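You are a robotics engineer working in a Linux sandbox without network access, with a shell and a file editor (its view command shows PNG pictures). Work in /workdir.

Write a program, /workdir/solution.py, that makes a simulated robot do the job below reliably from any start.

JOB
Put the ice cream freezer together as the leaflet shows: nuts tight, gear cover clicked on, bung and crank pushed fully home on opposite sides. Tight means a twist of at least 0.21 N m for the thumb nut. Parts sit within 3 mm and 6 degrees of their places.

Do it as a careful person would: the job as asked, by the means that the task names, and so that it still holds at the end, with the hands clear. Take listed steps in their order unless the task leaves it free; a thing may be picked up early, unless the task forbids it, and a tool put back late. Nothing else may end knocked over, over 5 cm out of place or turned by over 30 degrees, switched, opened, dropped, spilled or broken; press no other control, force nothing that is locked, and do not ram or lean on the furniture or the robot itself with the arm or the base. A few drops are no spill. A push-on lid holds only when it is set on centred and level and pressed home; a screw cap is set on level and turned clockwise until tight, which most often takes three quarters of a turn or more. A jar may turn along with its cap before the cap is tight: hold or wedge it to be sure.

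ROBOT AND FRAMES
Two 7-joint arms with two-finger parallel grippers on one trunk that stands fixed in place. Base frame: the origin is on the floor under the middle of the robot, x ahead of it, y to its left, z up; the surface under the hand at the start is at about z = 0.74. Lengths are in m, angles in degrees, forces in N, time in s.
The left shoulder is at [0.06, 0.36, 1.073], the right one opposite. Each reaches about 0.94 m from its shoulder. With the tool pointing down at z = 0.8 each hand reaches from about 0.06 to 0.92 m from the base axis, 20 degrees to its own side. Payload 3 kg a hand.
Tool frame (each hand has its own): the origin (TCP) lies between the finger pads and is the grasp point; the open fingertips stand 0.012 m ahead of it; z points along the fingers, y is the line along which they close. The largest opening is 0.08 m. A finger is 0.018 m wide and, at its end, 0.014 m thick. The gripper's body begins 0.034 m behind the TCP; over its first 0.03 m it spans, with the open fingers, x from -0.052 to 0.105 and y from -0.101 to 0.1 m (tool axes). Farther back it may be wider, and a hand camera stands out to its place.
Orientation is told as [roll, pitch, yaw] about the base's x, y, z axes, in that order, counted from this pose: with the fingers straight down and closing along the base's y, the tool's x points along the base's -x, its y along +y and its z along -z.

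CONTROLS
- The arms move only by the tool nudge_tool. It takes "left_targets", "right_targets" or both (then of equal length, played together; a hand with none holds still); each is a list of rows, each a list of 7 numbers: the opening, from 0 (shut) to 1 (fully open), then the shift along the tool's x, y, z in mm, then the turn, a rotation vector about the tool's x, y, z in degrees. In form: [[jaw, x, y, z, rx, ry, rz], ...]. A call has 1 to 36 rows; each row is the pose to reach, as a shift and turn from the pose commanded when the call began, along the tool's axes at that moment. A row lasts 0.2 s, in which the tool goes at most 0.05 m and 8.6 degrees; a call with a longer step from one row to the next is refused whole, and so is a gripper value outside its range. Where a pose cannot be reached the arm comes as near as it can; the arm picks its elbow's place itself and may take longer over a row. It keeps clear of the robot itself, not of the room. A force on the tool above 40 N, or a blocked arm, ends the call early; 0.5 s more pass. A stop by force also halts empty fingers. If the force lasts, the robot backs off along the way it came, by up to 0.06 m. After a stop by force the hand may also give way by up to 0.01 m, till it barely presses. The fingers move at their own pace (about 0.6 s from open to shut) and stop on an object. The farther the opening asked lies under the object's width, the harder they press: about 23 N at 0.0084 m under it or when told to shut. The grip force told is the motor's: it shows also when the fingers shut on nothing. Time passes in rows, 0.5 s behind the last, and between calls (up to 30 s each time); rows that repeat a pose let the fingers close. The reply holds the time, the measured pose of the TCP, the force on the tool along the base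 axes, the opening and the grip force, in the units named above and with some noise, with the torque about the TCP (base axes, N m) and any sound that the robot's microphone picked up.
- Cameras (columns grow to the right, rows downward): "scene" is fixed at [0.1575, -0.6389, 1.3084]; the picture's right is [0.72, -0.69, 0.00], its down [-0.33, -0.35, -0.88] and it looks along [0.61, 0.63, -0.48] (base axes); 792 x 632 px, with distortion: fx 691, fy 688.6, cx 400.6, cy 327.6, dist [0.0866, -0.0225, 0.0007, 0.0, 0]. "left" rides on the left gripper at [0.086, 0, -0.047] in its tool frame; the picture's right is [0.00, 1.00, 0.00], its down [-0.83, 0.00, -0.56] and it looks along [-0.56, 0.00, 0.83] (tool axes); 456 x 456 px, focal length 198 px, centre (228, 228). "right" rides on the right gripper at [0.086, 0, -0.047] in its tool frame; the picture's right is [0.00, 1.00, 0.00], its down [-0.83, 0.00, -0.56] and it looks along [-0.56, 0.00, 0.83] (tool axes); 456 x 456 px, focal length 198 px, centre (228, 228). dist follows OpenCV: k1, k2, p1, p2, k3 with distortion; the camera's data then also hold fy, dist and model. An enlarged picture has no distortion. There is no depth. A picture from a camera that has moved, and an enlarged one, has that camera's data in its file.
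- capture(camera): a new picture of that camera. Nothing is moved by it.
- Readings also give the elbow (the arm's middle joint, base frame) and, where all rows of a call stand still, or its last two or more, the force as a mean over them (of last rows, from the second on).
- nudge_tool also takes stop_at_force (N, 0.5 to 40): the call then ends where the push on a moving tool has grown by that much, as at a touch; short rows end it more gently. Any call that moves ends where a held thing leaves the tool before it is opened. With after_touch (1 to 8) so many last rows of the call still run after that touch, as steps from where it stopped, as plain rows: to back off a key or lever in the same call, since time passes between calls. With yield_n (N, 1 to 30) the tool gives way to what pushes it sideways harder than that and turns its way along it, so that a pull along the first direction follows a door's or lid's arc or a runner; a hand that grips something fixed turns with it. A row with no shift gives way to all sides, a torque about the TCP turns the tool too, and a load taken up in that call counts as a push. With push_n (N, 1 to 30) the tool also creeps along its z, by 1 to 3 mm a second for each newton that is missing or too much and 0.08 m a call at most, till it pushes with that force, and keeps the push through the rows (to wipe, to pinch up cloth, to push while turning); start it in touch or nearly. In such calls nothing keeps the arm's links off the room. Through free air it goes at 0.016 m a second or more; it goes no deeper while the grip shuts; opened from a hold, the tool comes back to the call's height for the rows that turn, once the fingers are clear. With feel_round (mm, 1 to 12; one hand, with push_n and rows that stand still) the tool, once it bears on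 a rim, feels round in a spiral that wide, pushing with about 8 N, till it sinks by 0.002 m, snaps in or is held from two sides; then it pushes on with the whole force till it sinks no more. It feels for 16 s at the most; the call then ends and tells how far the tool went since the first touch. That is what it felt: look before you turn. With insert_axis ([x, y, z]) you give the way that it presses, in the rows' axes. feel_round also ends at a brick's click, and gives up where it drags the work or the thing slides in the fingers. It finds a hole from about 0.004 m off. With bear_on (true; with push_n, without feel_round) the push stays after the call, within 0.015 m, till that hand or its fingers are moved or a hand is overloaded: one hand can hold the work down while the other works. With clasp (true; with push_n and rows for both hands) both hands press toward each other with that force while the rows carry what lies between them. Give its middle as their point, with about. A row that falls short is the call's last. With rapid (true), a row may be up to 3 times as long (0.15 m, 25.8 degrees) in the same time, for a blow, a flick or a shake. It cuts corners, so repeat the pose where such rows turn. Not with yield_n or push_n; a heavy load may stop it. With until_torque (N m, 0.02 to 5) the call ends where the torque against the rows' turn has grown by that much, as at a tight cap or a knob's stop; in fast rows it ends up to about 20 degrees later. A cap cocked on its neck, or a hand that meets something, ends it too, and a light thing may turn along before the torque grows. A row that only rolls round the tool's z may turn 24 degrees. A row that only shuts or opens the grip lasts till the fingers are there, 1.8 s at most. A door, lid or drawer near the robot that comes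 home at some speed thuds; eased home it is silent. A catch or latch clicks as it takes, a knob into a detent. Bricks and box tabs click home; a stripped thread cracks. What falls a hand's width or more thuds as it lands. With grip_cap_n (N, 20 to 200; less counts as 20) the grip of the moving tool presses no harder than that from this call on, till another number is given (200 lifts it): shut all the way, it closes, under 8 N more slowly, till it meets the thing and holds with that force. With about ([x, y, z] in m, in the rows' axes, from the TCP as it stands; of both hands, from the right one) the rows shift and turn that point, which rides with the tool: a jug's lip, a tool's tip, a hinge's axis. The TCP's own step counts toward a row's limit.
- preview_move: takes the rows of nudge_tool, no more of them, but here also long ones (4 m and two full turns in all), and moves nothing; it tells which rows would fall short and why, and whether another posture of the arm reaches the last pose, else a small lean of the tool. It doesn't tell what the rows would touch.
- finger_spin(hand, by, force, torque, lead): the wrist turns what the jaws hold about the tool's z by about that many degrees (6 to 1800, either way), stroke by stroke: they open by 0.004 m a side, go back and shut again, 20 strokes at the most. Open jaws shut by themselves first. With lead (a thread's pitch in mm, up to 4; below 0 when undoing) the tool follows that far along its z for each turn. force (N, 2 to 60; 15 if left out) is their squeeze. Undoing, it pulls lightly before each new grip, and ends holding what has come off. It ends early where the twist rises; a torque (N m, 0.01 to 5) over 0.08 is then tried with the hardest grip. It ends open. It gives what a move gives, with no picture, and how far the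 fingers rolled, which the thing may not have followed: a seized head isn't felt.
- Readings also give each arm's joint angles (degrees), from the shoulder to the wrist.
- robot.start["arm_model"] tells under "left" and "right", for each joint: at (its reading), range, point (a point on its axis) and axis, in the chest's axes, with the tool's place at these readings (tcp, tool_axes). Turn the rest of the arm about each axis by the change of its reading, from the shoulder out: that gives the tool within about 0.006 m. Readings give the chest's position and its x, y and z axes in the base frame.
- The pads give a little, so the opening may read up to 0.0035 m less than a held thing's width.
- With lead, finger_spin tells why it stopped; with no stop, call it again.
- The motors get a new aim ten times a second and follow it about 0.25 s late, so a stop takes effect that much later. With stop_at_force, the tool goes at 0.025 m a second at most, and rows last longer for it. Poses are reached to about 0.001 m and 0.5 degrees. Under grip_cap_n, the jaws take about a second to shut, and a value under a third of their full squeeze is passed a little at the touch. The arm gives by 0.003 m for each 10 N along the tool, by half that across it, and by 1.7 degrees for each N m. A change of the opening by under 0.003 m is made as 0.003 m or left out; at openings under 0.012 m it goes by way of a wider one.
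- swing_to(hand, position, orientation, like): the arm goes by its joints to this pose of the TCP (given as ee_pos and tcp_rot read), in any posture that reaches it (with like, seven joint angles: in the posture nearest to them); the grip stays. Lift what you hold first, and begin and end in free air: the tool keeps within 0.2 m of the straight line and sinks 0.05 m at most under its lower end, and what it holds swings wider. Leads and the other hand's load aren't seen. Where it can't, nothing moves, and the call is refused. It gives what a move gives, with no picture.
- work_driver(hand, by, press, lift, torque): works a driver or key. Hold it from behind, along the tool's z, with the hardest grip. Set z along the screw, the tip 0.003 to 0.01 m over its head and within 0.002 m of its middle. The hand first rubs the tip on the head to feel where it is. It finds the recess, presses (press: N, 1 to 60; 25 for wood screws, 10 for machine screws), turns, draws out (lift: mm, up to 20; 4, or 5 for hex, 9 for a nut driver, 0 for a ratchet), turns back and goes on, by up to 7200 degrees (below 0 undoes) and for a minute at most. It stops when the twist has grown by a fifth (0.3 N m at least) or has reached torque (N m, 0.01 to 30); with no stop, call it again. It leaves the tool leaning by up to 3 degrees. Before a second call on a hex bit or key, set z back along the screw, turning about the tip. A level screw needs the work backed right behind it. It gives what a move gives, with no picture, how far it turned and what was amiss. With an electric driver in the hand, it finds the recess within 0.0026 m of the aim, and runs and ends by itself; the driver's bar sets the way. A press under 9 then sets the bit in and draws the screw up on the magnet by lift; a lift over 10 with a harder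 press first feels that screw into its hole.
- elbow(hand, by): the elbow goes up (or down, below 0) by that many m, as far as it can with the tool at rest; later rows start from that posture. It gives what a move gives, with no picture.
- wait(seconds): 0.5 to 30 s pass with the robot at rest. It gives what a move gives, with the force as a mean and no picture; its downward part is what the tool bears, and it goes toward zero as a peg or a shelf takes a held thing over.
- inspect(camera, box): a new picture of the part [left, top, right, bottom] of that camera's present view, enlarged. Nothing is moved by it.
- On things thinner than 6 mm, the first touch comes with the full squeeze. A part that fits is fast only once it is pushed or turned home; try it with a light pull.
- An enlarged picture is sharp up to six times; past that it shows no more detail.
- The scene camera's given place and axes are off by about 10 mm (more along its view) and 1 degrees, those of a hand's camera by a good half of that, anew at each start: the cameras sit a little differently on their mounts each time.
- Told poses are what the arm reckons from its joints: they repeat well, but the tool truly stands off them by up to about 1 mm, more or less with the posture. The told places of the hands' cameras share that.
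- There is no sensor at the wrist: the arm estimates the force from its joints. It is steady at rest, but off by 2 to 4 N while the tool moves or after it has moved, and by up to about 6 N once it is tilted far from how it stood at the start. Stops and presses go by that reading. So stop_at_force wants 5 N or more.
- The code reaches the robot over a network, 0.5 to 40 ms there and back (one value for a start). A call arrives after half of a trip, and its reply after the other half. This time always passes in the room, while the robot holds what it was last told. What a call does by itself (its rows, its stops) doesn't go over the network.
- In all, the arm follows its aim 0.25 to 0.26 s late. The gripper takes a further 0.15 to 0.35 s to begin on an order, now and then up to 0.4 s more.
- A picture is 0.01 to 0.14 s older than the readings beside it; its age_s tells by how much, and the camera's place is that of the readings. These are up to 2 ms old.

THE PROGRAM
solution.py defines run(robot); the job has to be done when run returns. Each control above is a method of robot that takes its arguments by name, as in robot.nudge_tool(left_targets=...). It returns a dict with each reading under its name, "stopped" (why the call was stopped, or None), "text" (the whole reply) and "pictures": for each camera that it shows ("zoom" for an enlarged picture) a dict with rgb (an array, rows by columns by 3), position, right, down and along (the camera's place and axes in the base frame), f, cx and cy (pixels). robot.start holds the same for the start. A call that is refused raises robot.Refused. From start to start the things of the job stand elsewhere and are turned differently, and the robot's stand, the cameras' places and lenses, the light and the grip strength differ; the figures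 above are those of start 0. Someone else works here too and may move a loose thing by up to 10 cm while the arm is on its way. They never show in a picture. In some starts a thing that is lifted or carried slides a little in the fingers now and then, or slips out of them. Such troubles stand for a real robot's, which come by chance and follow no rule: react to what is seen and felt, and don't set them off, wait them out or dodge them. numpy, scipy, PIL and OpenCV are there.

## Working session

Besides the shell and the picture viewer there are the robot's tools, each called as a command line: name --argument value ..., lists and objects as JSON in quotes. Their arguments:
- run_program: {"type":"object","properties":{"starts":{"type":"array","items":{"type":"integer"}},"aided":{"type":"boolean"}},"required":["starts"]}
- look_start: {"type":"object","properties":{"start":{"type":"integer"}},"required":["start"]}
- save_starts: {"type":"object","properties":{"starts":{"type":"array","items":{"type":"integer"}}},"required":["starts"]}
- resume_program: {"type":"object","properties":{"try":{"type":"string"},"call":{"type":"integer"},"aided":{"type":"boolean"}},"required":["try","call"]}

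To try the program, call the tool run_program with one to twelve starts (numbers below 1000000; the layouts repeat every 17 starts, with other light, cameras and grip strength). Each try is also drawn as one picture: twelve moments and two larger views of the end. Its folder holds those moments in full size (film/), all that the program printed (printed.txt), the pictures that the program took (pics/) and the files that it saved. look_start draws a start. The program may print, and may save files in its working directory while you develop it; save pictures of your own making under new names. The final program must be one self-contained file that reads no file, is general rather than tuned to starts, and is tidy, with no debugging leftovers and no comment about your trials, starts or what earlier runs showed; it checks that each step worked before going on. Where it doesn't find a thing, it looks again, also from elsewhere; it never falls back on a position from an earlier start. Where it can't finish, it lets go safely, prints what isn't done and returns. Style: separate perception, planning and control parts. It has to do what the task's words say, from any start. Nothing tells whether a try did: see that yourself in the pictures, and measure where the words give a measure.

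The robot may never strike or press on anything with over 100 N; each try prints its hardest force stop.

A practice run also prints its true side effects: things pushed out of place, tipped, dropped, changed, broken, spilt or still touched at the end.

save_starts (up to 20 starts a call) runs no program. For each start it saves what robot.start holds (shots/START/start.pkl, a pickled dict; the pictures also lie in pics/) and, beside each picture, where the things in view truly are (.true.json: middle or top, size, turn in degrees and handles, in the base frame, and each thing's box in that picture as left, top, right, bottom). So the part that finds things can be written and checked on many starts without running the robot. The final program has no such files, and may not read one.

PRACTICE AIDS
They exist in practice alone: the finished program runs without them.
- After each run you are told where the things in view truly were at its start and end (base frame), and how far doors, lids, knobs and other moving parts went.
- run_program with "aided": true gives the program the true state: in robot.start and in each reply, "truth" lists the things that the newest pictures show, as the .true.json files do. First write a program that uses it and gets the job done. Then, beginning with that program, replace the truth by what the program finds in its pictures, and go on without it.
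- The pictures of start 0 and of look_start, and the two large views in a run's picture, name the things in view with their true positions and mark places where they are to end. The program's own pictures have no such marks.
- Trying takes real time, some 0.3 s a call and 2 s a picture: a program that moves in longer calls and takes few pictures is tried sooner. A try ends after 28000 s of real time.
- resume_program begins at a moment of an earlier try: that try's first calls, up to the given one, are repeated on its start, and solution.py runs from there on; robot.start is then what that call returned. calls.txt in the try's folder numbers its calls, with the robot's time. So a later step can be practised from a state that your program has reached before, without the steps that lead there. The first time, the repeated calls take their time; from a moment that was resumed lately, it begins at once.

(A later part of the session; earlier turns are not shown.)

```bash
cd /workdir/dev; cat p5_control.py p6_job.py
```

```text
# ----------------------------------------------------------------------------
# Control: moves the hands and takes pictures
# ----------------------------------------------------------------------------

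class Trouble(Exception):
    """Something went otherwise than planned."""


class NoRoom(Trouble):
    """No hand gets where it is wanted."""


class Rig:
    """The robot with its newest readings."""

    def __init__(self, robot):
        self.robot, self.reading = robot, robot.start
        self.hands = {side: Hand(self, side) for side in SIDES}
        self.clicks = 0

    def act(self, control, **arguments):
        """Runs a control; tells why it stopped early, if it did."""
        try:
            self.reading = getattr(self.robot, control)(**arguments)
        except self.robot.Refused as refusal:
            raise Trouble(f"{control} was refused: {refusal}") from None
        self.clicks += sum("click" in line or "snap" in line for line in self.reading["text"].splitlines() if line.startswith("heard"))
        return self.reading["stopped"]

    def stance(self, side):
        return Stance(side, {key: hand.pose for key, hand in self.hands.items()},
                      {key: hand.gap for key, hand in self.hands.items()})

    def picture(self, side, box=None):
        if box is None:
            return self.robot.capture(camera=side)["pictures"][side]
        return self.robot.inspect(camera=side, box=[int(round(edge)) for edge in box])["pictures"]["zoom"]


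class Hand:
    """One arm with its gripper."""

    def __init__(self, rig, side):
        self.rig, self.side = rig, side
        self.opening, self.held_width = FULL_GAP, 0.0

    def read(self, name):
        return self.rig.reading[f"{self.side}_{name}"]

    @property
    def pose(self):
        return tool_pose(self.read("ee_pos"), *self.read("tcp_rot")[::-1])

    @property
    def gap(self):
        return self.read("finger_gap")

    @property
    def slipped(self):
        """Whether the jaws have shut where they held something."""
        return self.gap < self.held_width / 2

    @property
    def wound(self):
        """How far the wrist is turned about the tool's z from the middle of its range."""
        return (self.read("joint angles")[6] - ROLL_MIDDLE) * (1 if self.side == "right" else -1)

    def play(self, rows, **options):
        """Plays rows of shift (mm) and turn; tells whether a stop that was asked for ended them."""
        targets = [[self.opening / FULL_GAP, *map(float, row)] for row in rows]
        stopped = self.rig.act("nudge_tool", **{f"{self.side}_targets": targets}, **options)
        if self.slipped:
            raise Trouble(f"the load slipped out of the {self.side} hand")
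        if stopped and "stop_at_force" not in options and "torque" not in stopped:
            raise Trouble(f"the {self.side} hand was stopped: {stopped}")
        return bool(stopped)

    def follow(self, poses, **options):
        while poses:
            steps = [inverse(self.pose) @ tool for tool in poses[:36]]
            steps = list(itertools.takewhile(lambda step: np.linalg.norm(rotation_of(step)) < 165, steps))
            if self.play([np.r_[step[:3, 3] / MM, rotation_of(step)] for step in steps], **options):
                return True
            distance, angle = apart(self.pose, poses[len(steps) - 1])
            if distance > 0.015 or angle > 5:
                raise Trouble(f"the {self.side} arm fell short")
            poses = poses[len(steps):]
        return False

    def move(self, goal, step=0.02, angle=6.0, **options):
        return self.follow(sweep(self.pose, goal, step, angle), **options)

    def shift_by(self, offset, step=0.02, **options):
        return self.move(moved(self.pose, offset), step, **options)

    def raise_elbow(self):
        """Brings the elbow back up, since it wanders aside over many moves till the shoulder runs out of range."""
        if abs(self.read("joint angles")[2]) > 18:
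            self.rig.act("elbow", hand=self.side, by=0.2)

    def set_jaws(self, opening):
        if (opening := min(opening, FULL_GAP)) != self.opening:
            self.opening, self.held_width = opening, 0.0
            self.play(np.zeros((2, 6)))

    def take_hold(self, width):
        """Shuts the jaws; tells whether they met something about that wide."""
        self.set_jaws(0.0)
        if max(width - 4.5 * MM, MM) < self.gap < width + 2.5 * MM:
            self.held_width = self.gap
        return self.held_width > 0

    def roll(self, degrees, opening, step=24.0, lead=0.0, **options):
        """Sets the jaws and turns the hand about its axis, going ahead by the lead for each turn."""
        self.opening, count = opening, max(int(np.ceil(abs(degrees) / step)), 1)
        angles = np.r_[0, 0, np.arange(1, count + 1) / count * degrees]
        return self.play([(0, 0, lead / MM * angle / 360, 0, 0, angle) for angle in angles], **options)

    def stir(self, way, radius):
        """Pushes lightly along the way and circles once, so that the load drops into its hole."""
        across = radius * unit(np.cross(way, X + 2 * Y + 3 * Z))
        circle = [apply(turn(way, angle), across) for angle in range(0, 400, 24)]
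        self.follow([moved(self.pose, 2.2 * MM * way + offset) for offset in [0, *circle, 0]])

    def press(self, point, way, force):
        """Presses on the point with the fingertips, along the way; tells whether the force was reached."""
        corners = np.array([(9, 0, 12), (-9, 0, 12)]) * MM @ self.pose[:3, :3].T
        touching = pose(point - max(corners, key=lambda corner: corner @ way), self.pose[:3, :3])
        self.move(moved(touching, -6 * MM * way), step=0.008)
        stopped = self.move(moved(touching, 0.06 * way), step=1.5 * MM, stop_at_force=force)
        self.shift_by(-0.02 * way, step=0.008)
        return stopped


# ----------------------------------------------------------------------------
# Skills: looking, travelling, picking up and setting down
# ----------------------------------------------------------------------------

LOOKOUTS = {
    "left": [tool_pose((0.60, 0.42, 1.12)), tool_pose((0.66, 0.30, 1.12), -70), tool_pose((0.66, 0.12, 1.12), 45, 10)],
    "right": [tool_pose((0.62, -0.32, 1.12)), tool_pose((0.66, -0.17, 1.12), 70), tool_pose((0.62, -0.02, 1.12), -45, 10)],
}
TABLE_MIDDLE = np.array([(0.62, -0.1, 0.8), (0.62, 0.26, 0.8), (0.9, -0.1, 0.9), (0.9, 0.26, 0.9)])


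class Worker:
    """The robot's skills with the parts on the table."""

    def __init__(self, robot):
        self.rig, self.scene = Rig(robot), Scene()
        self.hands, self.bracing = self.rig.hands, None
        self.last_seen, self.picked_from, self.shunned = {}, {}, []

    @property
    def tub(self):
        return self.scene["tub"]

    def other(self, hand):
        return self.hands[other_side(hand.side)]

    def load_of(self, hand):
        return next((thing for thing in self.scene.known() if thing.carrier is hand), None)

    def surroundings(self, but=(), hand=None):
        """The parts, but these and what they carry; with a hand, the other hand too. A lost tub counts where it last stood."""
        solids = [(thing.shape, thing.pose) for thing in self.scene.known(but) if thing.carrier not in but]
        if not self.tub.known and self.tub in self.last_seen:
            solids += [(piece.shape, self.last_seen[self.tub] @ local) for piece, local in self.scene.pieces(self.tub).items()]
        if hand:
            solids.append((hand_shape(round(self.other(hand).gap, 3)), self.other(hand).pose))
        return Surroundings(solids, self.shunned)

    # Travelling

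    def travel(self, hand, goal):
        hand.raise_elbow()
        load = self.load_of(hand)
        around = self.surroundings([load] if load else [], hand)
        poses = Router(hand.side, hand.pose, goal, max(hand.gap, hand.opening), load, around).plan()
        if poses is None:
            self.shunned.append(goal)
            raise Trouble(f"no clear way for the {hand.side} hand")
        brisk, gentle = split_at_descent(hand.pose, poses)
        hand.follow(brisk)
        if hand.follow(gentle, stop_at_force=15):
            raise Trouble(f"the {hand.side} hand was stopped on its way")

    def park(self, hand):
        if hand is not self.bracing and apart(hand.pose, PARKED[hand.side])[0] > 0.02:
            self.travel(hand, PARKED[hand.side])

    def reach(self, tools, opening, sides=SIDES):
        """Brings a free hand to the handiest of these tool poses; gives that hand."""
        around, options = self.surroundings(), []
        for hand, tool in itertools.product((self.hands[side] for side in sides), tools):
            distance, angle = apart(hand.pose, tool)
            options.append((tool_cost(hand.side, [tool], opening, around) + 3 * distance + angle / 100, hand, tool))
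        cost, hand, tool = min(options, key=lambda option: option[0])
        if not np.isfinite(cost):
            raise NoRoom("no hand has room there")
        self.park(self.other(hand))
        hand.opening = opening
        self.travel(hand, tool)
        return hand

    # Looking

    def look(self, hand, *subjects):
        """One picture for each subject: the whole view for None, else enlarged round these points."""
        stance, views = self.rig.stance(hand.side), []
        camera = hand.pose @ CAMERA @ twist(self.scene.mounts[hand.side])
        for points in subjects:
            box = None if points is None else box_round(apply(inverse(camera), points))
            if points is None or box is not None:
                views.append(self.scene.view(self.rig.picture(hand.side, box), stance))
        return views

    def survey(self):
        """Finds the parts and calibrates both cameras on them."""
        self.scene = scene = Scene()
        wide, close = [], []
        for side, hand in self.hands.items():
            self.park(self.other(hand))
            for lookout in LOOKOUTS[side]:
                self.travel(hand, lookout)
                views = self.look(hand, None, TABLE_MIDDLE)
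                wide.append(views[0])
                close += views[1:]
        if not scene.find_tub(wide):
            raise Trouble("the tub was not found")
        for thing in scene.things.values():
            if not thing.known:
                self.find(thing, wide)
        if not scene.calibrate([thing for thing in scene.known() if thing.carrier is None], wide + close):
            raise Trouble("the cameras could not be calibrated")

    def find(self, thing, views):
        if thing.name != "dasher":
            return self.scene.find(thing, views, self.last_seen.get(thing))
        block = self.scene["block"]
        if not (block.known and self.scene.confirm(block, views)):
            self.scene.find(block, views)
        return self.scene.find_dasher(views)

    def lose(self, thing):
        """Forgets where a part is; gives the trouble that this means."""
        self.last_seen[thing] = thing.pose
        thing.put(None)
        return Trouble(f"the {thing.name} is not where it should be")

    def vantage(self, point, distances, unlike=()):
        """Brings a free hand to where its camera sees the point, otherwise than from these tool poses; gives that hand."""
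        back = inverse(self.tub.pose)
        tools = [aimed_at(point, *way) for way in itertools.product(distances, range(0, 360, 15), (0, -20))]
        tools = [tool for tool in tools if all(apart(tool, other)[1] > 70 for other in unlike)
                 and not self.tub.shape.hides(apply(back, [point]), (back @ tool @ CAMERA)[:3, 3]).any()]
        return self.reach(tools, 0.06)

    def examine(self, thing, place):
        """Looks closely at a place from two sides; tells whether the part lies there."""
        radius, views = thing.shape.ball()[1], []
        middle = np.r_[place, TABLE + radius / 2]
        for _ in range(2):
            earlier = [view.stance.tools[view.side] for view in views]
            hand = self.vantage(middle, (0.15 + 1.6 * radius, 0.22 + 1.6 * radius), earlier)
            views += self.look(hand, middle + 1.3 * radius * np.vstack([np.eye(3), -np.eye(3)]))
        return self.scene.identify(thing, views, place)

    def search(self, thing):
        """Looks for a part from one lookout after the other, and closely wherever something unknown shows."""
        near, views, examined = self.last_seen.get(thing, pose(TABLE_MIDDLE.mean(0)))[:2, 3], [], []
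        for side in SIDES if near[1] > 0 else SIDES[::-1]:
            hand = self.hands[side]
            for lookout in sorted(LOOKOUTS[side], key=lambda tool: np.linalg.norm(tool[:2, 3] - near)):
                self.park(self.other(hand))
                hand.opening = FULL_GAP
                self.travel(hand, lookout)
                views += self.look(hand, None)
                if len(views) < 2:
                    continue
                if thing.kind in ("tub", "dasher") and self.find(thing, views):
                    return
                for place in self.scene.suspects(thing, views, near) if thing is not self.tub else []:
                    if all(np.linalg.norm(place - other) > 0.03 for other in examined):
                        examined.append(place)
                        with contextlib.suppress(NoRoom):
                            if self.examine(thing, place):
                                return
        raise Trouble(f"the {thing.name} was not found")

    # Picking up and setting down

    def grip(self, hand, thing, grasp):
        self.park(self.other(hand))
        hand.opening, out = grasp.opening, way_out(thing.pose @ grasp.tool)
        self.travel(hand, moved(thing.pose @ grasp.tool, HOVER * out))
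        views = self.look(hand, thing.outline)
        if not (self.scene.track_fitted if thing.carrier is self.tub else self.scene.confirm)(thing, views):
            raise self.lose(thing)
        hand.move(moved(thing.pose @ grasp.tool, 0.035 * out))
        if thing.carrier is not self.tub:
            self.picked_from[thing] = thing.pose, thing.carrier
        if not self.close_in(hand, thing, grasp, out):
            raise self.lose(thing)

    def close_in(self, hand, thing, grasp, out):
        """Goes the last bit to the part and shuts the jaws; tells whether they hold it, and backs off if not."""
        goal, opening = thing.pose @ grasp.tool, hand.opening
        stopped = hand.move(moved(goal, 0.008 * out), stop_at_force=10) or hand.move(goal, stop_at_force=10)
        if stopped or not hand.take_hold(grasp.width):
            self.let_go(hand, opening, way=out)
            return False
        seen = inverse(hand.pose) @ thing.pose
        thing.put(hand.pose @ shift(y=-apply(seen, grasp.tool[:3, 3])[1]) @ seen, hand)
        return True

    def let_go(self, hand, opening, carrier=None, way=None, distance=0.06):
        if load := self.load_of(hand):
            load.put(load.pose, carrier)
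        way = way_out(hand.pose) if way is None else way
        hand.set_jaws(opening)
        hand.shift_by(way * 0.015, step=0.008)
        hand.shift_by(way * (distance - 0.015))

    def check_load(self, hand, views=None):
        thing = self.load_of(hand)
        if not self.scene.track_load(thing, views or self.look(hand, thing.outline)):
            raise Trouble(f"the {thing.name} does not sit well in the hand")

    def pick_up(self, thing, choice):
        hand = self.hands[choice.side]
        if choice.giver:
            self.take_over(self.pick_up(thing, choice.giver), thing, choice)
        else:
            self.grip(hand, thing, choice.grasp)
            hand.shift_by(0.01 * Z, step=0.005)
            hand.shift_by(0.02 * Z, step=0.01)
        self.check_load(hand)
        return hand

    def take_over(self, giver, thing, choice):
        """Passes the part from this hand to the other one."""
        taker, grasp = self.other(giver), choice.grasp
        self.travel(giver, choice.giver.goal @ inverse(thing.local))
        taker.opening = min(grasp.width + PASSING_PLAY, FULL_GAP)
        self.travel(taker, thing.pose @ grasp.tool @ shift(z=-HOVER))
        self.check_load(giver, self.look(taker, thing.outline))
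        taker.move(thing.pose @ grasp.tool @ shift(z=-0.035))
        if not self.close_in(taker, thing, grasp, -taker.pose[:3, 2]):
            raise Trouble(f"the {thing.name} could not be passed on")
        self.picked_from[thing] = choice.goal, None
        self.let_go(giver, giver.gap + PASSING_PLAY, way=-giver.pose[:3, 2], distance=0.09)
        self.park(giver)

    def set_down(self, hand, where, carrier=None):
        thing = self.load_of(hand)
        self.travel(hand, moved(where @ inverse(thing.local), 0.025 * Z))
        hand.move(moved(where @ inverse(thing.local), -0.5 * MM * Z), stop_at_force=8)
        self.let_go(hand, hand.gap + 0.02)
        thing.put(where, carrier)
        if not self.scene.confirm(thing, self.look(hand, thing.outline)):
            raise self.lose(thing)

    def slide_tub(self, goal):
        """Slides and turns the tub, held by its rim or by a lug."""
        tub = self.tub

        def cost(side, grasp):
            tools = [where @ grasp.tool for where in [tub.pose] + sweep(tub.pose, goal, 0.04, 20)]
            if np.ptp([Posture.of(side, tool).roll for tool in tools]) > 200:
                return np.inf
            return (grasp.cost + 60 * drag_twist(tub.pose, goal, grasp.tool)
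                    + tool_cost(side, tools[:1], grasp.opening, own) + tool_cost(side, tools, grasp.opening, around))

        for _ in range(4):
            distance, angle = apart(tub.pose, goal)
            if distance < 0.015 and angle < 7:
                return
            around = self.surroundings([tub])
            own = Surroundings([(lugs_shape() if piece is tub else piece.shape, piece.pose) for piece in self.scene.pieces(tub)])
            options = [(cost(side, grasp), side, grasp) for side in SIDES for grasp in usual_grasps(tub)]
            least, side, grasp = min(options, key=lambda option: option[0])
            if not np.isfinite(least):
                break
            hand = self.hands[side]
            self.grip(hand, tub, grasp)
            hold = inverse(tub.local)
            hand.follow([moved(where @ hold, 2 * MM * Z) for where in sweep(tub.pose, goal, 0.008, 3)] + [goal @ hold])
            self.let_go(hand, grasp.opening, distance=0.1)
            tub.put(tub.lying(*tub.position[:2], tub.yaw))
            if not self.scene.confirm(tub, self.look(hand, None), 0.028, 12):
                raise self.lose(tub)
        raise Trouble("the tub could not be brought within reach")

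    # Getting out of trouble

    def recover(self):
        """Frees both hands and takes them up: a load goes back to where it was picked up."""
        self.rig.act("wait", seconds=1)
        self.bracing = None
        for hand in self.hands.values():
            load = self.load_of(hand)
            if load and (hand.slipped or load is self.tub):
                self.lose(load)
            if not self.load_of(hand):
                hand.set_jaws(max(hand.opening, hand.gap + 0.012))
                if hand.pose[2, 3] < ABOVE_ALL - 0.01:
                    self.travel(hand, lifted(hand.side, hand.pose, ABOVE_ALL))
        for hand in self.hands.values():
            if load := self.load_of(hand):
                if not self.tub.known:
                    self.search(self.tub)
                self.park(self.other(hand))
                self.set_down(hand, *self.picked_from[load])

    def persist(self, task, *arguments, tries=8):
        """Does the task; after a trouble it frees the hands and starts the task again."""
        self.shunned = []
        for remaining in reversed(range(tries)):
            try:
                if remaining < tries - 1:
                    self.recover()
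                return task(*arguments)
            except Trouble:
                self.shunned += [hand.pose for hand in self.hands.values()]
                if not remaining:
                    raise

    def withdraw(self):
        """Lets go of everything, without dropping it, and takes the hands away."""
        with contextlib.suppress(Trouble):
            self.persist(self.recover, tries=2)
        for hand in self.hands.values():
            with contextlib.suppress(Trouble):
                if self.load_of(hand):
                    hand.move(moved(hand.pose, (TABLE - hand.pose[2, 3]) * Z), stop_at_force=8)
                    self.let_go(hand, hand.gap + 0.02)
                self.park(hand)
```

```bash
cd /workdir/dev; cat p7_assembly.py
```

```text
# ----------------------------------------------------------------------------
# The job, step by step as the leaflet shows it
# ----------------------------------------------------------------------------

BUNG_STATION = flat(0.695, 0.072, TABLE, -62)
BUILD_STATION = flat(0.672, 0.052, TABLE, -135)
FRAME_SEAT = 178.0
NUT_PITCH, NUT_OPENING, NUT_STROKE = 1.0 * MM, 0.036, 300.0
TIGHT, PUSH, PRESS = 0.28, 15.0, 32.0


@dataclass
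class Brace:
    """Poses on the tub in which the open fingers of one hand take up a sideways push."""

    side: str
    tools: list
    opening: float


@dataclass
class Place:
    """Where a part goes, in the tub's frame, and how it gets there.

    It is lined up with its guide at the given distances from its seat, has surely gone in once it
    is nearer than engaged, and is let go no nearer than release.
    """

    position: tuple
    guide: str
    distances: tuple
    engaged: float
    release: float = -3 * MM
    way: np.ndarray = field(default_factory=lambda: -Z)
    station: np.ndarray = field(default_factory=lambda: BUILD_STATION)
    brace: Brace = None

    @property
    def pose(self):
        return pose(np.array(self.position) * MM)

    @property
    def sides(self):
        return [side for side in SIDES if not self.brace or side != self.brace.side]


AT_WALL = Brace("right", [tool_pose((0.096, 0, 0.155), 0, tilt) for tilt in (10, 0, -8)], 0.06)
AT_HUB = Brace("left", [tool_pose((-0.046, 0, 0.195), 0, tilt) for tilt in (-12, -20)], 0.03)
PLACES = {
    "bung": Place((-SPOUT_END, 0, SPOUT_HEIGHT - 10), "tub", (0.035, 0.023), 0.012,
                  way=X, station=BUNG_STATION, brace=AT_WALL),
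    "can": Place((0, 0, 14), "tub", (0.17,), 0.005),
    "dasher": Place((0, 0, 18), "can", (0.16,), 0.004),
    "lid": Place((0, 0, 146), "dasher", (0.076,), 0.008, 0.004),
    "frame": Place((0, 0, FRAME_SEAT), "tub", (0.045, 0.026), 0.004),
    "first nut": Place((0, STUD_SPAN, FRAME_SEAT + FRAME_PLATE), "first stud", (0.034, 0.02), 0.008),
    "second nut": Place((0, -STUD_SPAN, FRAME_SEAT + FRAME_PLATE), "second stud", (0.034, 0.02), 0.008),
    "gear": Place((0, 0, FRAME_SEAT + FRAME_PLATE), "dasher", (0.064,), 0.005, 0.001),
    "cover": Place((0, 0, FRAME_SEAT + 17), "frame", (0.03,), 0.006),
    "crank": Place((SOCKET_END, 0, FRAME_SEAT + SOCKET_HEIGHT), "frame", (0.056, 0.044), 0.021, 0.016,
                   way=-X, brace=AT_HUB),
}
ORDER = list(PLACES)


def turns_of(thing):
    """The turns about its axis that leave the part as it was."""
    return [turn(Z, angle) for angle in np.arange(0, 360, thing.period or 15)]


class Fitting:
    """Plans how a part gets from the table to its seat."""

    def __init__(self, thing, seat, surroundings):
        place = PLACES[thing.name]
        back = -seat[:3, :3] @ place.way
        self.thing, self.grasps = thing, [grasp for grasp in usual_grasps(thing) if not grasp.makeshift]
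        self.planner = GraspPlanner(self.grasps, surroundings, place.sides)
        self.goals = [moved(seat, back * max(place.release + 2 * MM, 0)) @ spin for spin in turns_of(thing)]
        self.approach = back * place.distances[0]

    def choose(self, start):
        return self.planner.choose(start, self.goals, self.approach)

    def from_table(self):
        """The way from where the part lies. The dasher cannot be stood up on the table, so it changes hands on its way."""
        thing = self.thing
        if not (thing.kind == "dasher" and thing.tumbled):
            return self.choose(thing.pose)
        return plan_handover(thing.pose, grasps_for(thing), self.grasps, self.planner.surroundings,
                             lambda planner: planner.choose(None, self.goals, self.approach))


class Assembly(Worker):
    """Puts the freezer together."""

    def __init__(self, robot):
        super().__init__(robot)
        self.to_do = list(ORDER)

    def build(self):
        self.persist(self.survey, tries=3)
        first, second = self.scene["first nut"], self.scene["second nut"]
        if first.known and second.known and first.position[1] > second.position[1]:
            first.local, second.local = second.local, first.local
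        while self.to_do:
            self.rig.clicks = 0
            self.persist(self.fit, self.scene[self.to_do[0]])
            self.to_do.pop(0)

    def fit(self, thing):
        place = PLACES[thing.name]
        self.find_lost()
        if thing.kind == "gear" and not self.engaged(thing):
            self.square_dasher()
        choice = None if self.engaged(thing) else self.plan(thing)
        if place.brace:
            self.brace(place)
        if choice:
            self.insert(thing, choice)
        self.secure(thing)
        if place.brace:
            self.stop_bracing(place)
        self.verify(thing)

    # Where the parts belong

    def seat_of(self, thing):
        """The part's pose once it is fitted, as its guide stands."""
        place = PLACES[thing.name]
        guide, seat = self.scene[place.guide], self.tub.pose @ place.pose
        if guide.kind == "stud":
            return moved(seat, (guide.position - seat[:3, 3]) * (1, 1, 0))
        if guide is self.tub:
            return seat
        spin = heading(guide.local) if guide.period else 0
        return self.tub.pose @ flat(*guide.local[:2, 3], 0, spin) @ place.pose

    def way_in(self, thing):
        return self.tub.pose[:3, :3] @ PLACES[thing.name].way

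    def short(self, thing):
        """How far the part is from its seat, along its way in."""
        return float((self.seat_of(thing)[:3, 3] - thing.position) @ self.way_in(thing))

    def aside(self, thing):
        """How far the part is from its way in."""
        return float(np.linalg.norm(np.cross(self.seat_of(thing)[:3, 3] - thing.position, self.way_in(thing))))

    def engaged(self, thing):
        return thing.carrier is self.tub and self.short(thing) < PLACES[thing.name].engaged and self.aside(thing) < 3.5 * MM

    # Getting ready

    def find_lost(self):
        for thing in self.scene.things.values():
            if not thing.known and not self.fell_into_place(thing):
                self.search(thing)

    def fell_into_place(self, thing):
        if thing.name != self.to_do[0] or thing not in self.last_seen:
            return False
        seat = self.seat_of(thing)
        if np.linalg.norm(np.cross((self.last_seen[thing] - seat)[:3, 3], self.way_in(thing))) > 0.04:
            return False
        thing.put(seat, self.tub)
        if not self.review(thing):
            thing.put(None)
        return thing.known

    def solids(self, but, station):
        """The parts, but these, as they would stand with the tub at that station."""
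        there = station @ inverse(self.tub.pose)
        return [(other.shape, there @ other.pose if self.tub in (other, other.carrier) else other.pose)
                for other in self.scene.known(but)]

    def foresee(self, thing):
        """The part's fitting as it will be in its turn, with the tub at its station."""
        place, before = PLACES[thing.name], [self.scene[name] for name in ORDER[:ORDER.index(thing.name)]]
        fitted = [(other.shape, place.station @ PLACES[other.name].pose) for other in before]
        return Fitting(thing, place.station @ place.pose, Surroundings(fitted + self.solids([thing, *before], place.station)))

    def tub_track(self, radius, stations):
        """Points on the table that lie within this radius of the tub's way to these stations."""
        stations = [self.tub.pose] + stations
        way = [self.tub.pose] + [where for a, b in zip(stations, stations[1:]) for where in sweep(a, b, 0.02, 180)]
        circle = np.array([turn(Z, angle)[:3, 0] for angle in range(0, 360, 6)])
        return np.vstack([where[:3, 3] + share * radius * circle for where in way for share in (0.3, 0.65, 1)])

    def loose(self):
        """The parts that still lie on the table."""
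        return [self.scene[name] for name in self.to_do if self.scene[name].known and self.scene[name].carrier is None]

    def in_tubs_way(self, station):
        track = cKDTree(self.tub_track(0.09, [station])[:, :2])
        return [thing for thing in self.loose() if track.query(thing.outline[:, :2])[0].min() < 0.008]

    def best_place(self, thing, planner, start, other_choice=None):
        """The way to a free place from which the part can be fitted in its turn, and where it hinders none before it."""
        fitting = self.foresee(thing)
        if not planner.grasps or not fitting.choose(None):
            return None
        taken = [apply(other.pose, other.shape.skin(6 * MM)[0]) for other in self.scene.known([thing])]
        taken.append(self.tub_track(0.12, [PLACES[name].station for name in self.to_do[:2]]))
        sooner = [self.foresee(other).choose(other.pose) for other in self.loose()[:self.loose().index(thing)]]
        options = []
        for place in free_places(thing, np.vstack(taken))[::3]:
            goals = [thing.lying(*place, thing.yaw + angle) for angle in range(0, 360, 30)]
            for group in ([goal] for goal in goals) if thing.period else [goals]:
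                if other_choice and other_choice.blocked_by(thing.shape, group[0]):
                    continue
                if (later := fitting.choose(group[0])) and (now := planner.choose(start, group)):
                    hindered = sum(choice.blocked_by(thing.shape, now.goal) for choice in sooner if choice)
                    options.append((later.cost + now.cost + 3 * hindered + 8 * np.linalg.norm(place - thing.spot[:2]), now))
            if len(options) > (24 if thing.period else 8):
                break
        return min(options, key=lambda option: option[0])[1] if options else None

    def way_aside(self, thing, around, other_choice=None):
        """The way to a better place and into the part's usual rest, through both hands if need be; None if there is none."""
        if thing.kind == "dasher":
            return None
        grasps = grasps_for(thing)
        planner = GraspPlanner([grasp for grasp in grasps if lowest(thing.lying(0, 0, 0) @ grasp.tool, grasp.opening) > 0], around)
        choice = planner.access(thing.pose) and self.best_place(thing, planner, thing.pose, other_choice)
        if choice or not thing.tumbled:
            return choice
        return plan_handover(thing.pose, grasps, usual_grasps(thing), around,
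                             lambda taker: self.best_place(thing, taker, None, other_choice))

    def set_aside(self, thing, other_choice=None):
        """Moves a part to a better place; tells whether that was possible."""
        if choice := self.way_aside(thing, self.surroundings([thing]), other_choice):
            self.set_down(self.pick_up(thing, choice), choice.goal)
        return bool(choice)

    def make_room(self, thing, choose):
        """Moves the neighbours without which a choice can be made; tells whether any was moved."""
        neighbours = sorted(set(self.loose()) - {thing}, key=lambda other: np.linalg.norm(other.spot - thing.spot))
        for group in [[other] for other in neighbours] + [neighbours]:
            if choice := choose(self.surroundings([thing, *group])):
                if any(self.set_aside(other, choice) for other in group if choice.blocked_by(other.shape, other.pose)):
                    return True
        return False

    def shove_tub(self, thing):
        """Slides the tub away from a part that lies too near it; tells whether that was possible."""
        away = (self.tub.position - thing.spot) * (1, 1, 0)
        for distance, angle in itertools.product((0.05, 0.09, 0.13), (0, 35, -35, 70, -70)):
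            goal = moved(self.tub.pose, distance * apply(turn(Z, angle), unit(away)))
            if 0.63 < goal[0, 3] < 0.8 and set(self.in_tubs_way(goal)) <= {thing}:
                planner = GraspPlanner(grasps_for(thing), Surroundings(self.solids([thing], goal)))
                if planner.access(thing.pose):
                    self.slide_tub(goal)
                    return True
        return False

    def bring_tub(self, station):
        """Clears the tub's way and its station, and slides it there."""
        for name in self.to_do[:2]:
            for thing in self.in_tubs_way(PLACES[name].station):
                self.set_aside(thing)
        for thing in self.loose():
            if not self.foresee(thing).choose(thing.pose):
                self.set_aside(thing)
        self.slide_tub(station)

    def plan(self, thing):
        """The hand and the grasp for fitting the part, after moving what has to be moved."""
        def fitting(around):
            return Fitting(thing, self.seat_of(thing), around)

        def access(around):
            return GraspPlanner(grasps_for(thing), around).access(thing.pose)

        def any_way(around):
            return fitting(around).from_table() or self.way_aside(thing, around)

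        station = PLACES[thing.name].station
        for _ in range(5):
            distance, angle = apart(self.tub.pose, station)
            if distance > 0.03 or angle > 15:
                self.bring_tub(station)
            around = self.surroundings([thing])
            if choice := fitting(around).from_table():
                return choice
            if not fitting(around).choose(None):
                helped = self.make_room(thing, lambda others: fitting(others).choose(None))
            elif not access(around):
                helped = self.make_room(thing, access) or (self.shove_tub(thing) and self.set_aside(thing))
            else:
                helped = self.set_aside(thing) or self.make_room(thing, any_way)
            if not helped:
                self.bring_tub(station)
        self.lose(thing)
        raise Trouble(f"no grasp serves for the {thing.name}")

    # Putting in

    def see_tub(self, views, reach=24 * MM):
        if not self.scene.track_tub(views, reach):
            raise self.lose(self.tub)

    def brace(self, place):
        """Sets open fingers against the far side, so that the tub cannot slide away under a push."""
        brace, tub = place.brace, self.tub
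        tools = [tub.pose @ moved(tool @ turn(Z, flip), 6 * MM * place.way) for tool in brace.tools for flip in (180, 0)]
        around = self.surroundings()
        hold = inverse(tub.pose) @ min(tools, key=lambda tool: tool_cost(brace.side, [tool], brace.opening, around))
        hand = self.reach([moved(tub.pose @ hold, 0.05 * Z)], brace.opening, [brace.side])
        self.see_tub(self.look(hand, tub.outline))
        if hand.move(tub.pose @ hold, stop_at_force=10):
            raise Trouble("the bracing hand met something")
        hand.move(tub.pose @ moved(hold, -9 * MM * place.way), step=0.002, stop_at_force=6)
        self.see_tub(self.look(hand, tub.outline), 8 * MM)
        self.bracing = hand

    def stop_bracing(self, place):
        hand, self.bracing = self.bracing, None
        hand.shift_by(8 * MM * self.tub.pose[:3, :3] @ place.way)
        hand.shift_by(0.07 * Z)

    def sight(self, hand, thing):
        """Measures the tub, the part's guide and the part in the hand in the same pictures."""
        guide, way = self.scene[PLACES[thing.name].guide], self.way_in(thing)
        ahead = thing.outline + way * min(self.short(thing), 0.04)
        views = self.look(hand, self.tub.outline, np.vstack([thing.outline, ahead]))
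        self.check_load(hand, views)
        self.see_tub(views, 0 if self.bracing else 8 * MM)
        if guide is not self.tub:
            self.scene.track_fitted(guide, views)

    def aim(self, thing, spin, distance):
        """The tool pose that holds the part this far short of its seat."""
        return moved(self.seat_of(thing) @ spin, -distance * self.way_in(thing)) @ inverse(thing.local)

    def line_up(self, hand, thing, spin):
        """Comes nearer in stages, at each measuring anew till the part has stayed put in the fingers."""
        for distance in PLACES[thing.name].distances:
            hand.move(self.aim(thing, spin, distance), step=0.006, stop_at_force=10)
            for _ in range(3):
                before = thing.local
                self.sight(hand, thing)
                slid, swung = apart(before, thing.local)
                if hand.move(self.aim(thing, spin, distance), step=0.006, angle=2, stop_at_force=10):
                    raise Trouble(f"the {thing.name} met something on its way")
                if slid < 3 * MM and swung < 3:
                    break
            else:
                raise Trouble(f"the {thing.name} keeps sliding in the fingers")

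    def push_in(self, hand, thing, spin):
        """Pushes the part toward its seat, stirring it where it catches; tells whether it went in."""
        place = PLACES[thing.name]
        if self.short(thing) > 0.05:
            hand.move(self.aim(thing, spin, 0.028), step=0.008, stop_at_force=10)
        for radius in (0, 1.3 * MM, 2.4 * MM):
            if radius:
                hand.stir(self.way_in(thing), radius)
            hand.move(self.aim(thing, spin, place.release), step=1.5 * MM, stop_at_force=PUSH)
            if self.short(thing) < place.engaged:
                return True
        return False

    def back_out(self, hand, thing):
        hand.shift_by(min(self.short(thing) - PLACES[thing.name].distances[0], 0) * self.way_in(thing), step=0.006)

    def insert(self, thing, choice):
        spin = pose(axes=(inverse(self.seat_of(thing)) @ choice.goal)[:3, :3])
        hand = self.pick_up(thing, choice)
        self.travel(hand, self.aim(thing, spin, PLACES[thing.name].distances[0]))
        for _ in range(3):
            self.line_up(hand, thing, spin)
            if self.push_in(hand, thing, spin):
                away = -self.way_in(thing) if thing.kind == "bung" else None
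                self.let_go(hand, choice.grasp.width + 0.014, self.tub, away, 0.04)
                return
            self.back_out(hand, thing)
        raise Trouble(f"the {thing.name} does not go in")

    # Making fast

    def secure(self, thing):
        if thing.kind == "nut":
            self.tighten(thing)
        elif thing.kind == "lid":
            self.press_home(thing, (0, 0, 28), [0], 0.016)
        elif thing.kind == "cover":
            self.press_home(thing, (0, 0, 41.5), [0, -15], 0.0)
            if not self.rig.clicks:
                raise Trouble("the cover did not click")
        elif thing.kind == "bung":
            self.press_home(thing, (-18, 0, 10), [38], 0.0)
        elif thing.kind == "crank":
            self.press_home(thing, (26, 0, 0), [8], 0.0)

    def press_home(self, thing, point, pitches, gap):
        """Pushes the part along its way in with the fingertips, at this point of it (mm)."""
        place, way, point = PLACES[thing.name], self.way_in(thing), apply(thing.pose, np.array(point) * MM)
        yaws = [heading(pose(axes=np.c_[-way, Y, Z]))] if place.brace else range(0, 360, 15)
        tools = [tool_pose(point - 0.024 * way, yaw, pitch) @ turn(Z, flip) for yaw in yaws for pitch in pitches for flip in (0, 180)]
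        hand = self.reach(tools, gap + 0.014, place.sides)
        hand.set_jaws(gap)
        pressed = hand.press(point, way, PRESS)
        hand.set_jaws(0.04)
        thing.put(moved(thing.pose, self.short(thing) * way), self.tub)
        if not pressed:
            raise Trouble(f"the {thing.name} could not be pressed home")

    def see_nut(self, hand, nut):
        if not self.scene.track_fitted(nut, self.look(hand, nut.outline), -Z):
            raise self.lose(nut)
        return nut.position

    def tighten(self, nut):
        """Turns the nut down its stud, stroke by stroke, till the fingers feel it hold."""
        hand = self.reach([tool_pose(nut.position + 0.04 * Z, yaw) for yaw in range(0, 360, 15)], NUT_OPENING)
        hand.roll(30 - hand.wound, NUT_OPENING)
        seen = self.see_nut(hand, nut)
        hand.roll(-180, NUT_OPENING)
        middle = (seen + self.see_nut(hand, nut)) / 2
        if hand.move(pose(middle + 0.016 * Z, upright(hand.pose)[:3, :3]), step=0.004, stop_at_force=10):
            raise Trouble(f"the hand met the {nut.name}")
        for _ in range(12):
            hand.roll(-NUT_STROKE / 2 - hand.wound, NUT_OPENING)
            hand.roll(15, NUT_OPENING)
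            hand.set_jaws(0.0)
            if (gap := hand.gap) < 0.02:
                raise self.lose(nut)
            stopped = hand.roll(NUT_STROKE - 15, 0.0, lead=NUT_PITCH, until_torque=TIGHT)
            if (stopped or abs(hand.gap - gap) > 0.4 * MM) and self.holds_fast(hand):
                nut.put(moved(nut.pose, -self.short(nut) * Z), self.tub)
                self.let_go(hand, 0.04)
                return
        raise Trouble(f"the {nut.name} does not get tight")

    @staticmethod
    def holds_fast(hand):
        """Turns on slowly; tells whether the nut stands still, so that its corners force the jaws apart."""
        if hand.wound > NUT_STROKE / 2 - 65:
            hand.roll(-90, NUT_OPENING)
        gaps = []
        for _ in range(10):
            hand.roll(7, 0.0, step=3.5)
            gaps.append(hand.gap)
            if gaps[-1] > min(gaps) + 0.9 * MM:
                return True
        return False

    def square_dasher(self):
        """Shuts the jaws on the dasher's square, which turns it back in line with the tub."""
        dasher = self.scene["dasher"]
        dasher.put(self.tub.pose @ flat(*dasher.local[:3, 3], 90 * round(heading(dasher.local) / 90)), self.tub)
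        hand = self.reach([tool_pose(apply(dasher.pose, 0.21 * Z), heading(dasher.pose) + angle) for angle in range(0, 360, 90)], 0.022)
        if hand.shift_by(-0.022 * Z, step=0.004, stop_at_force=10) or not hand.take_hold(7 * MM):
            raise Trouble("the dasher could not be turned in line")
        self.let_go(hand, 0.022)

    # Checking

    def review(self, thing):
        """Looks at a part on the tub with an empty hand; tells whether it shows there."""
        top = np.r_[thing.position[:2], thing.outline[:, 2].max()]
        hand = self.vantage(top, (0.17, 0.23))
        views = self.look(hand, self.tub.outline, thing.outline[thing.outline[:, 2] > top[2] - 0.05])
        self.see_tub(views)
        return self.scene.track_fitted(thing, views, self.way_in(thing))

    def verify(self, thing):
        if not self.review(thing):
            raise self.lose(thing)
        if self.short(thing) > 2.5 * MM or not self.engaged(thing):
            raise Trouble(f"the {thing.name} is not home")
        thing.landmark = thing.kind == "frame"


def run(robot):
    job = Assembly(robot)
    try:
        job.build()
    except Trouble as trouble:
        print(f"Stopped: {trouble}. Not done: {', '.join(job.to_do)}.")
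    else:
        print("The freezer is put together.")
    finally:
        job.withdraw()
```

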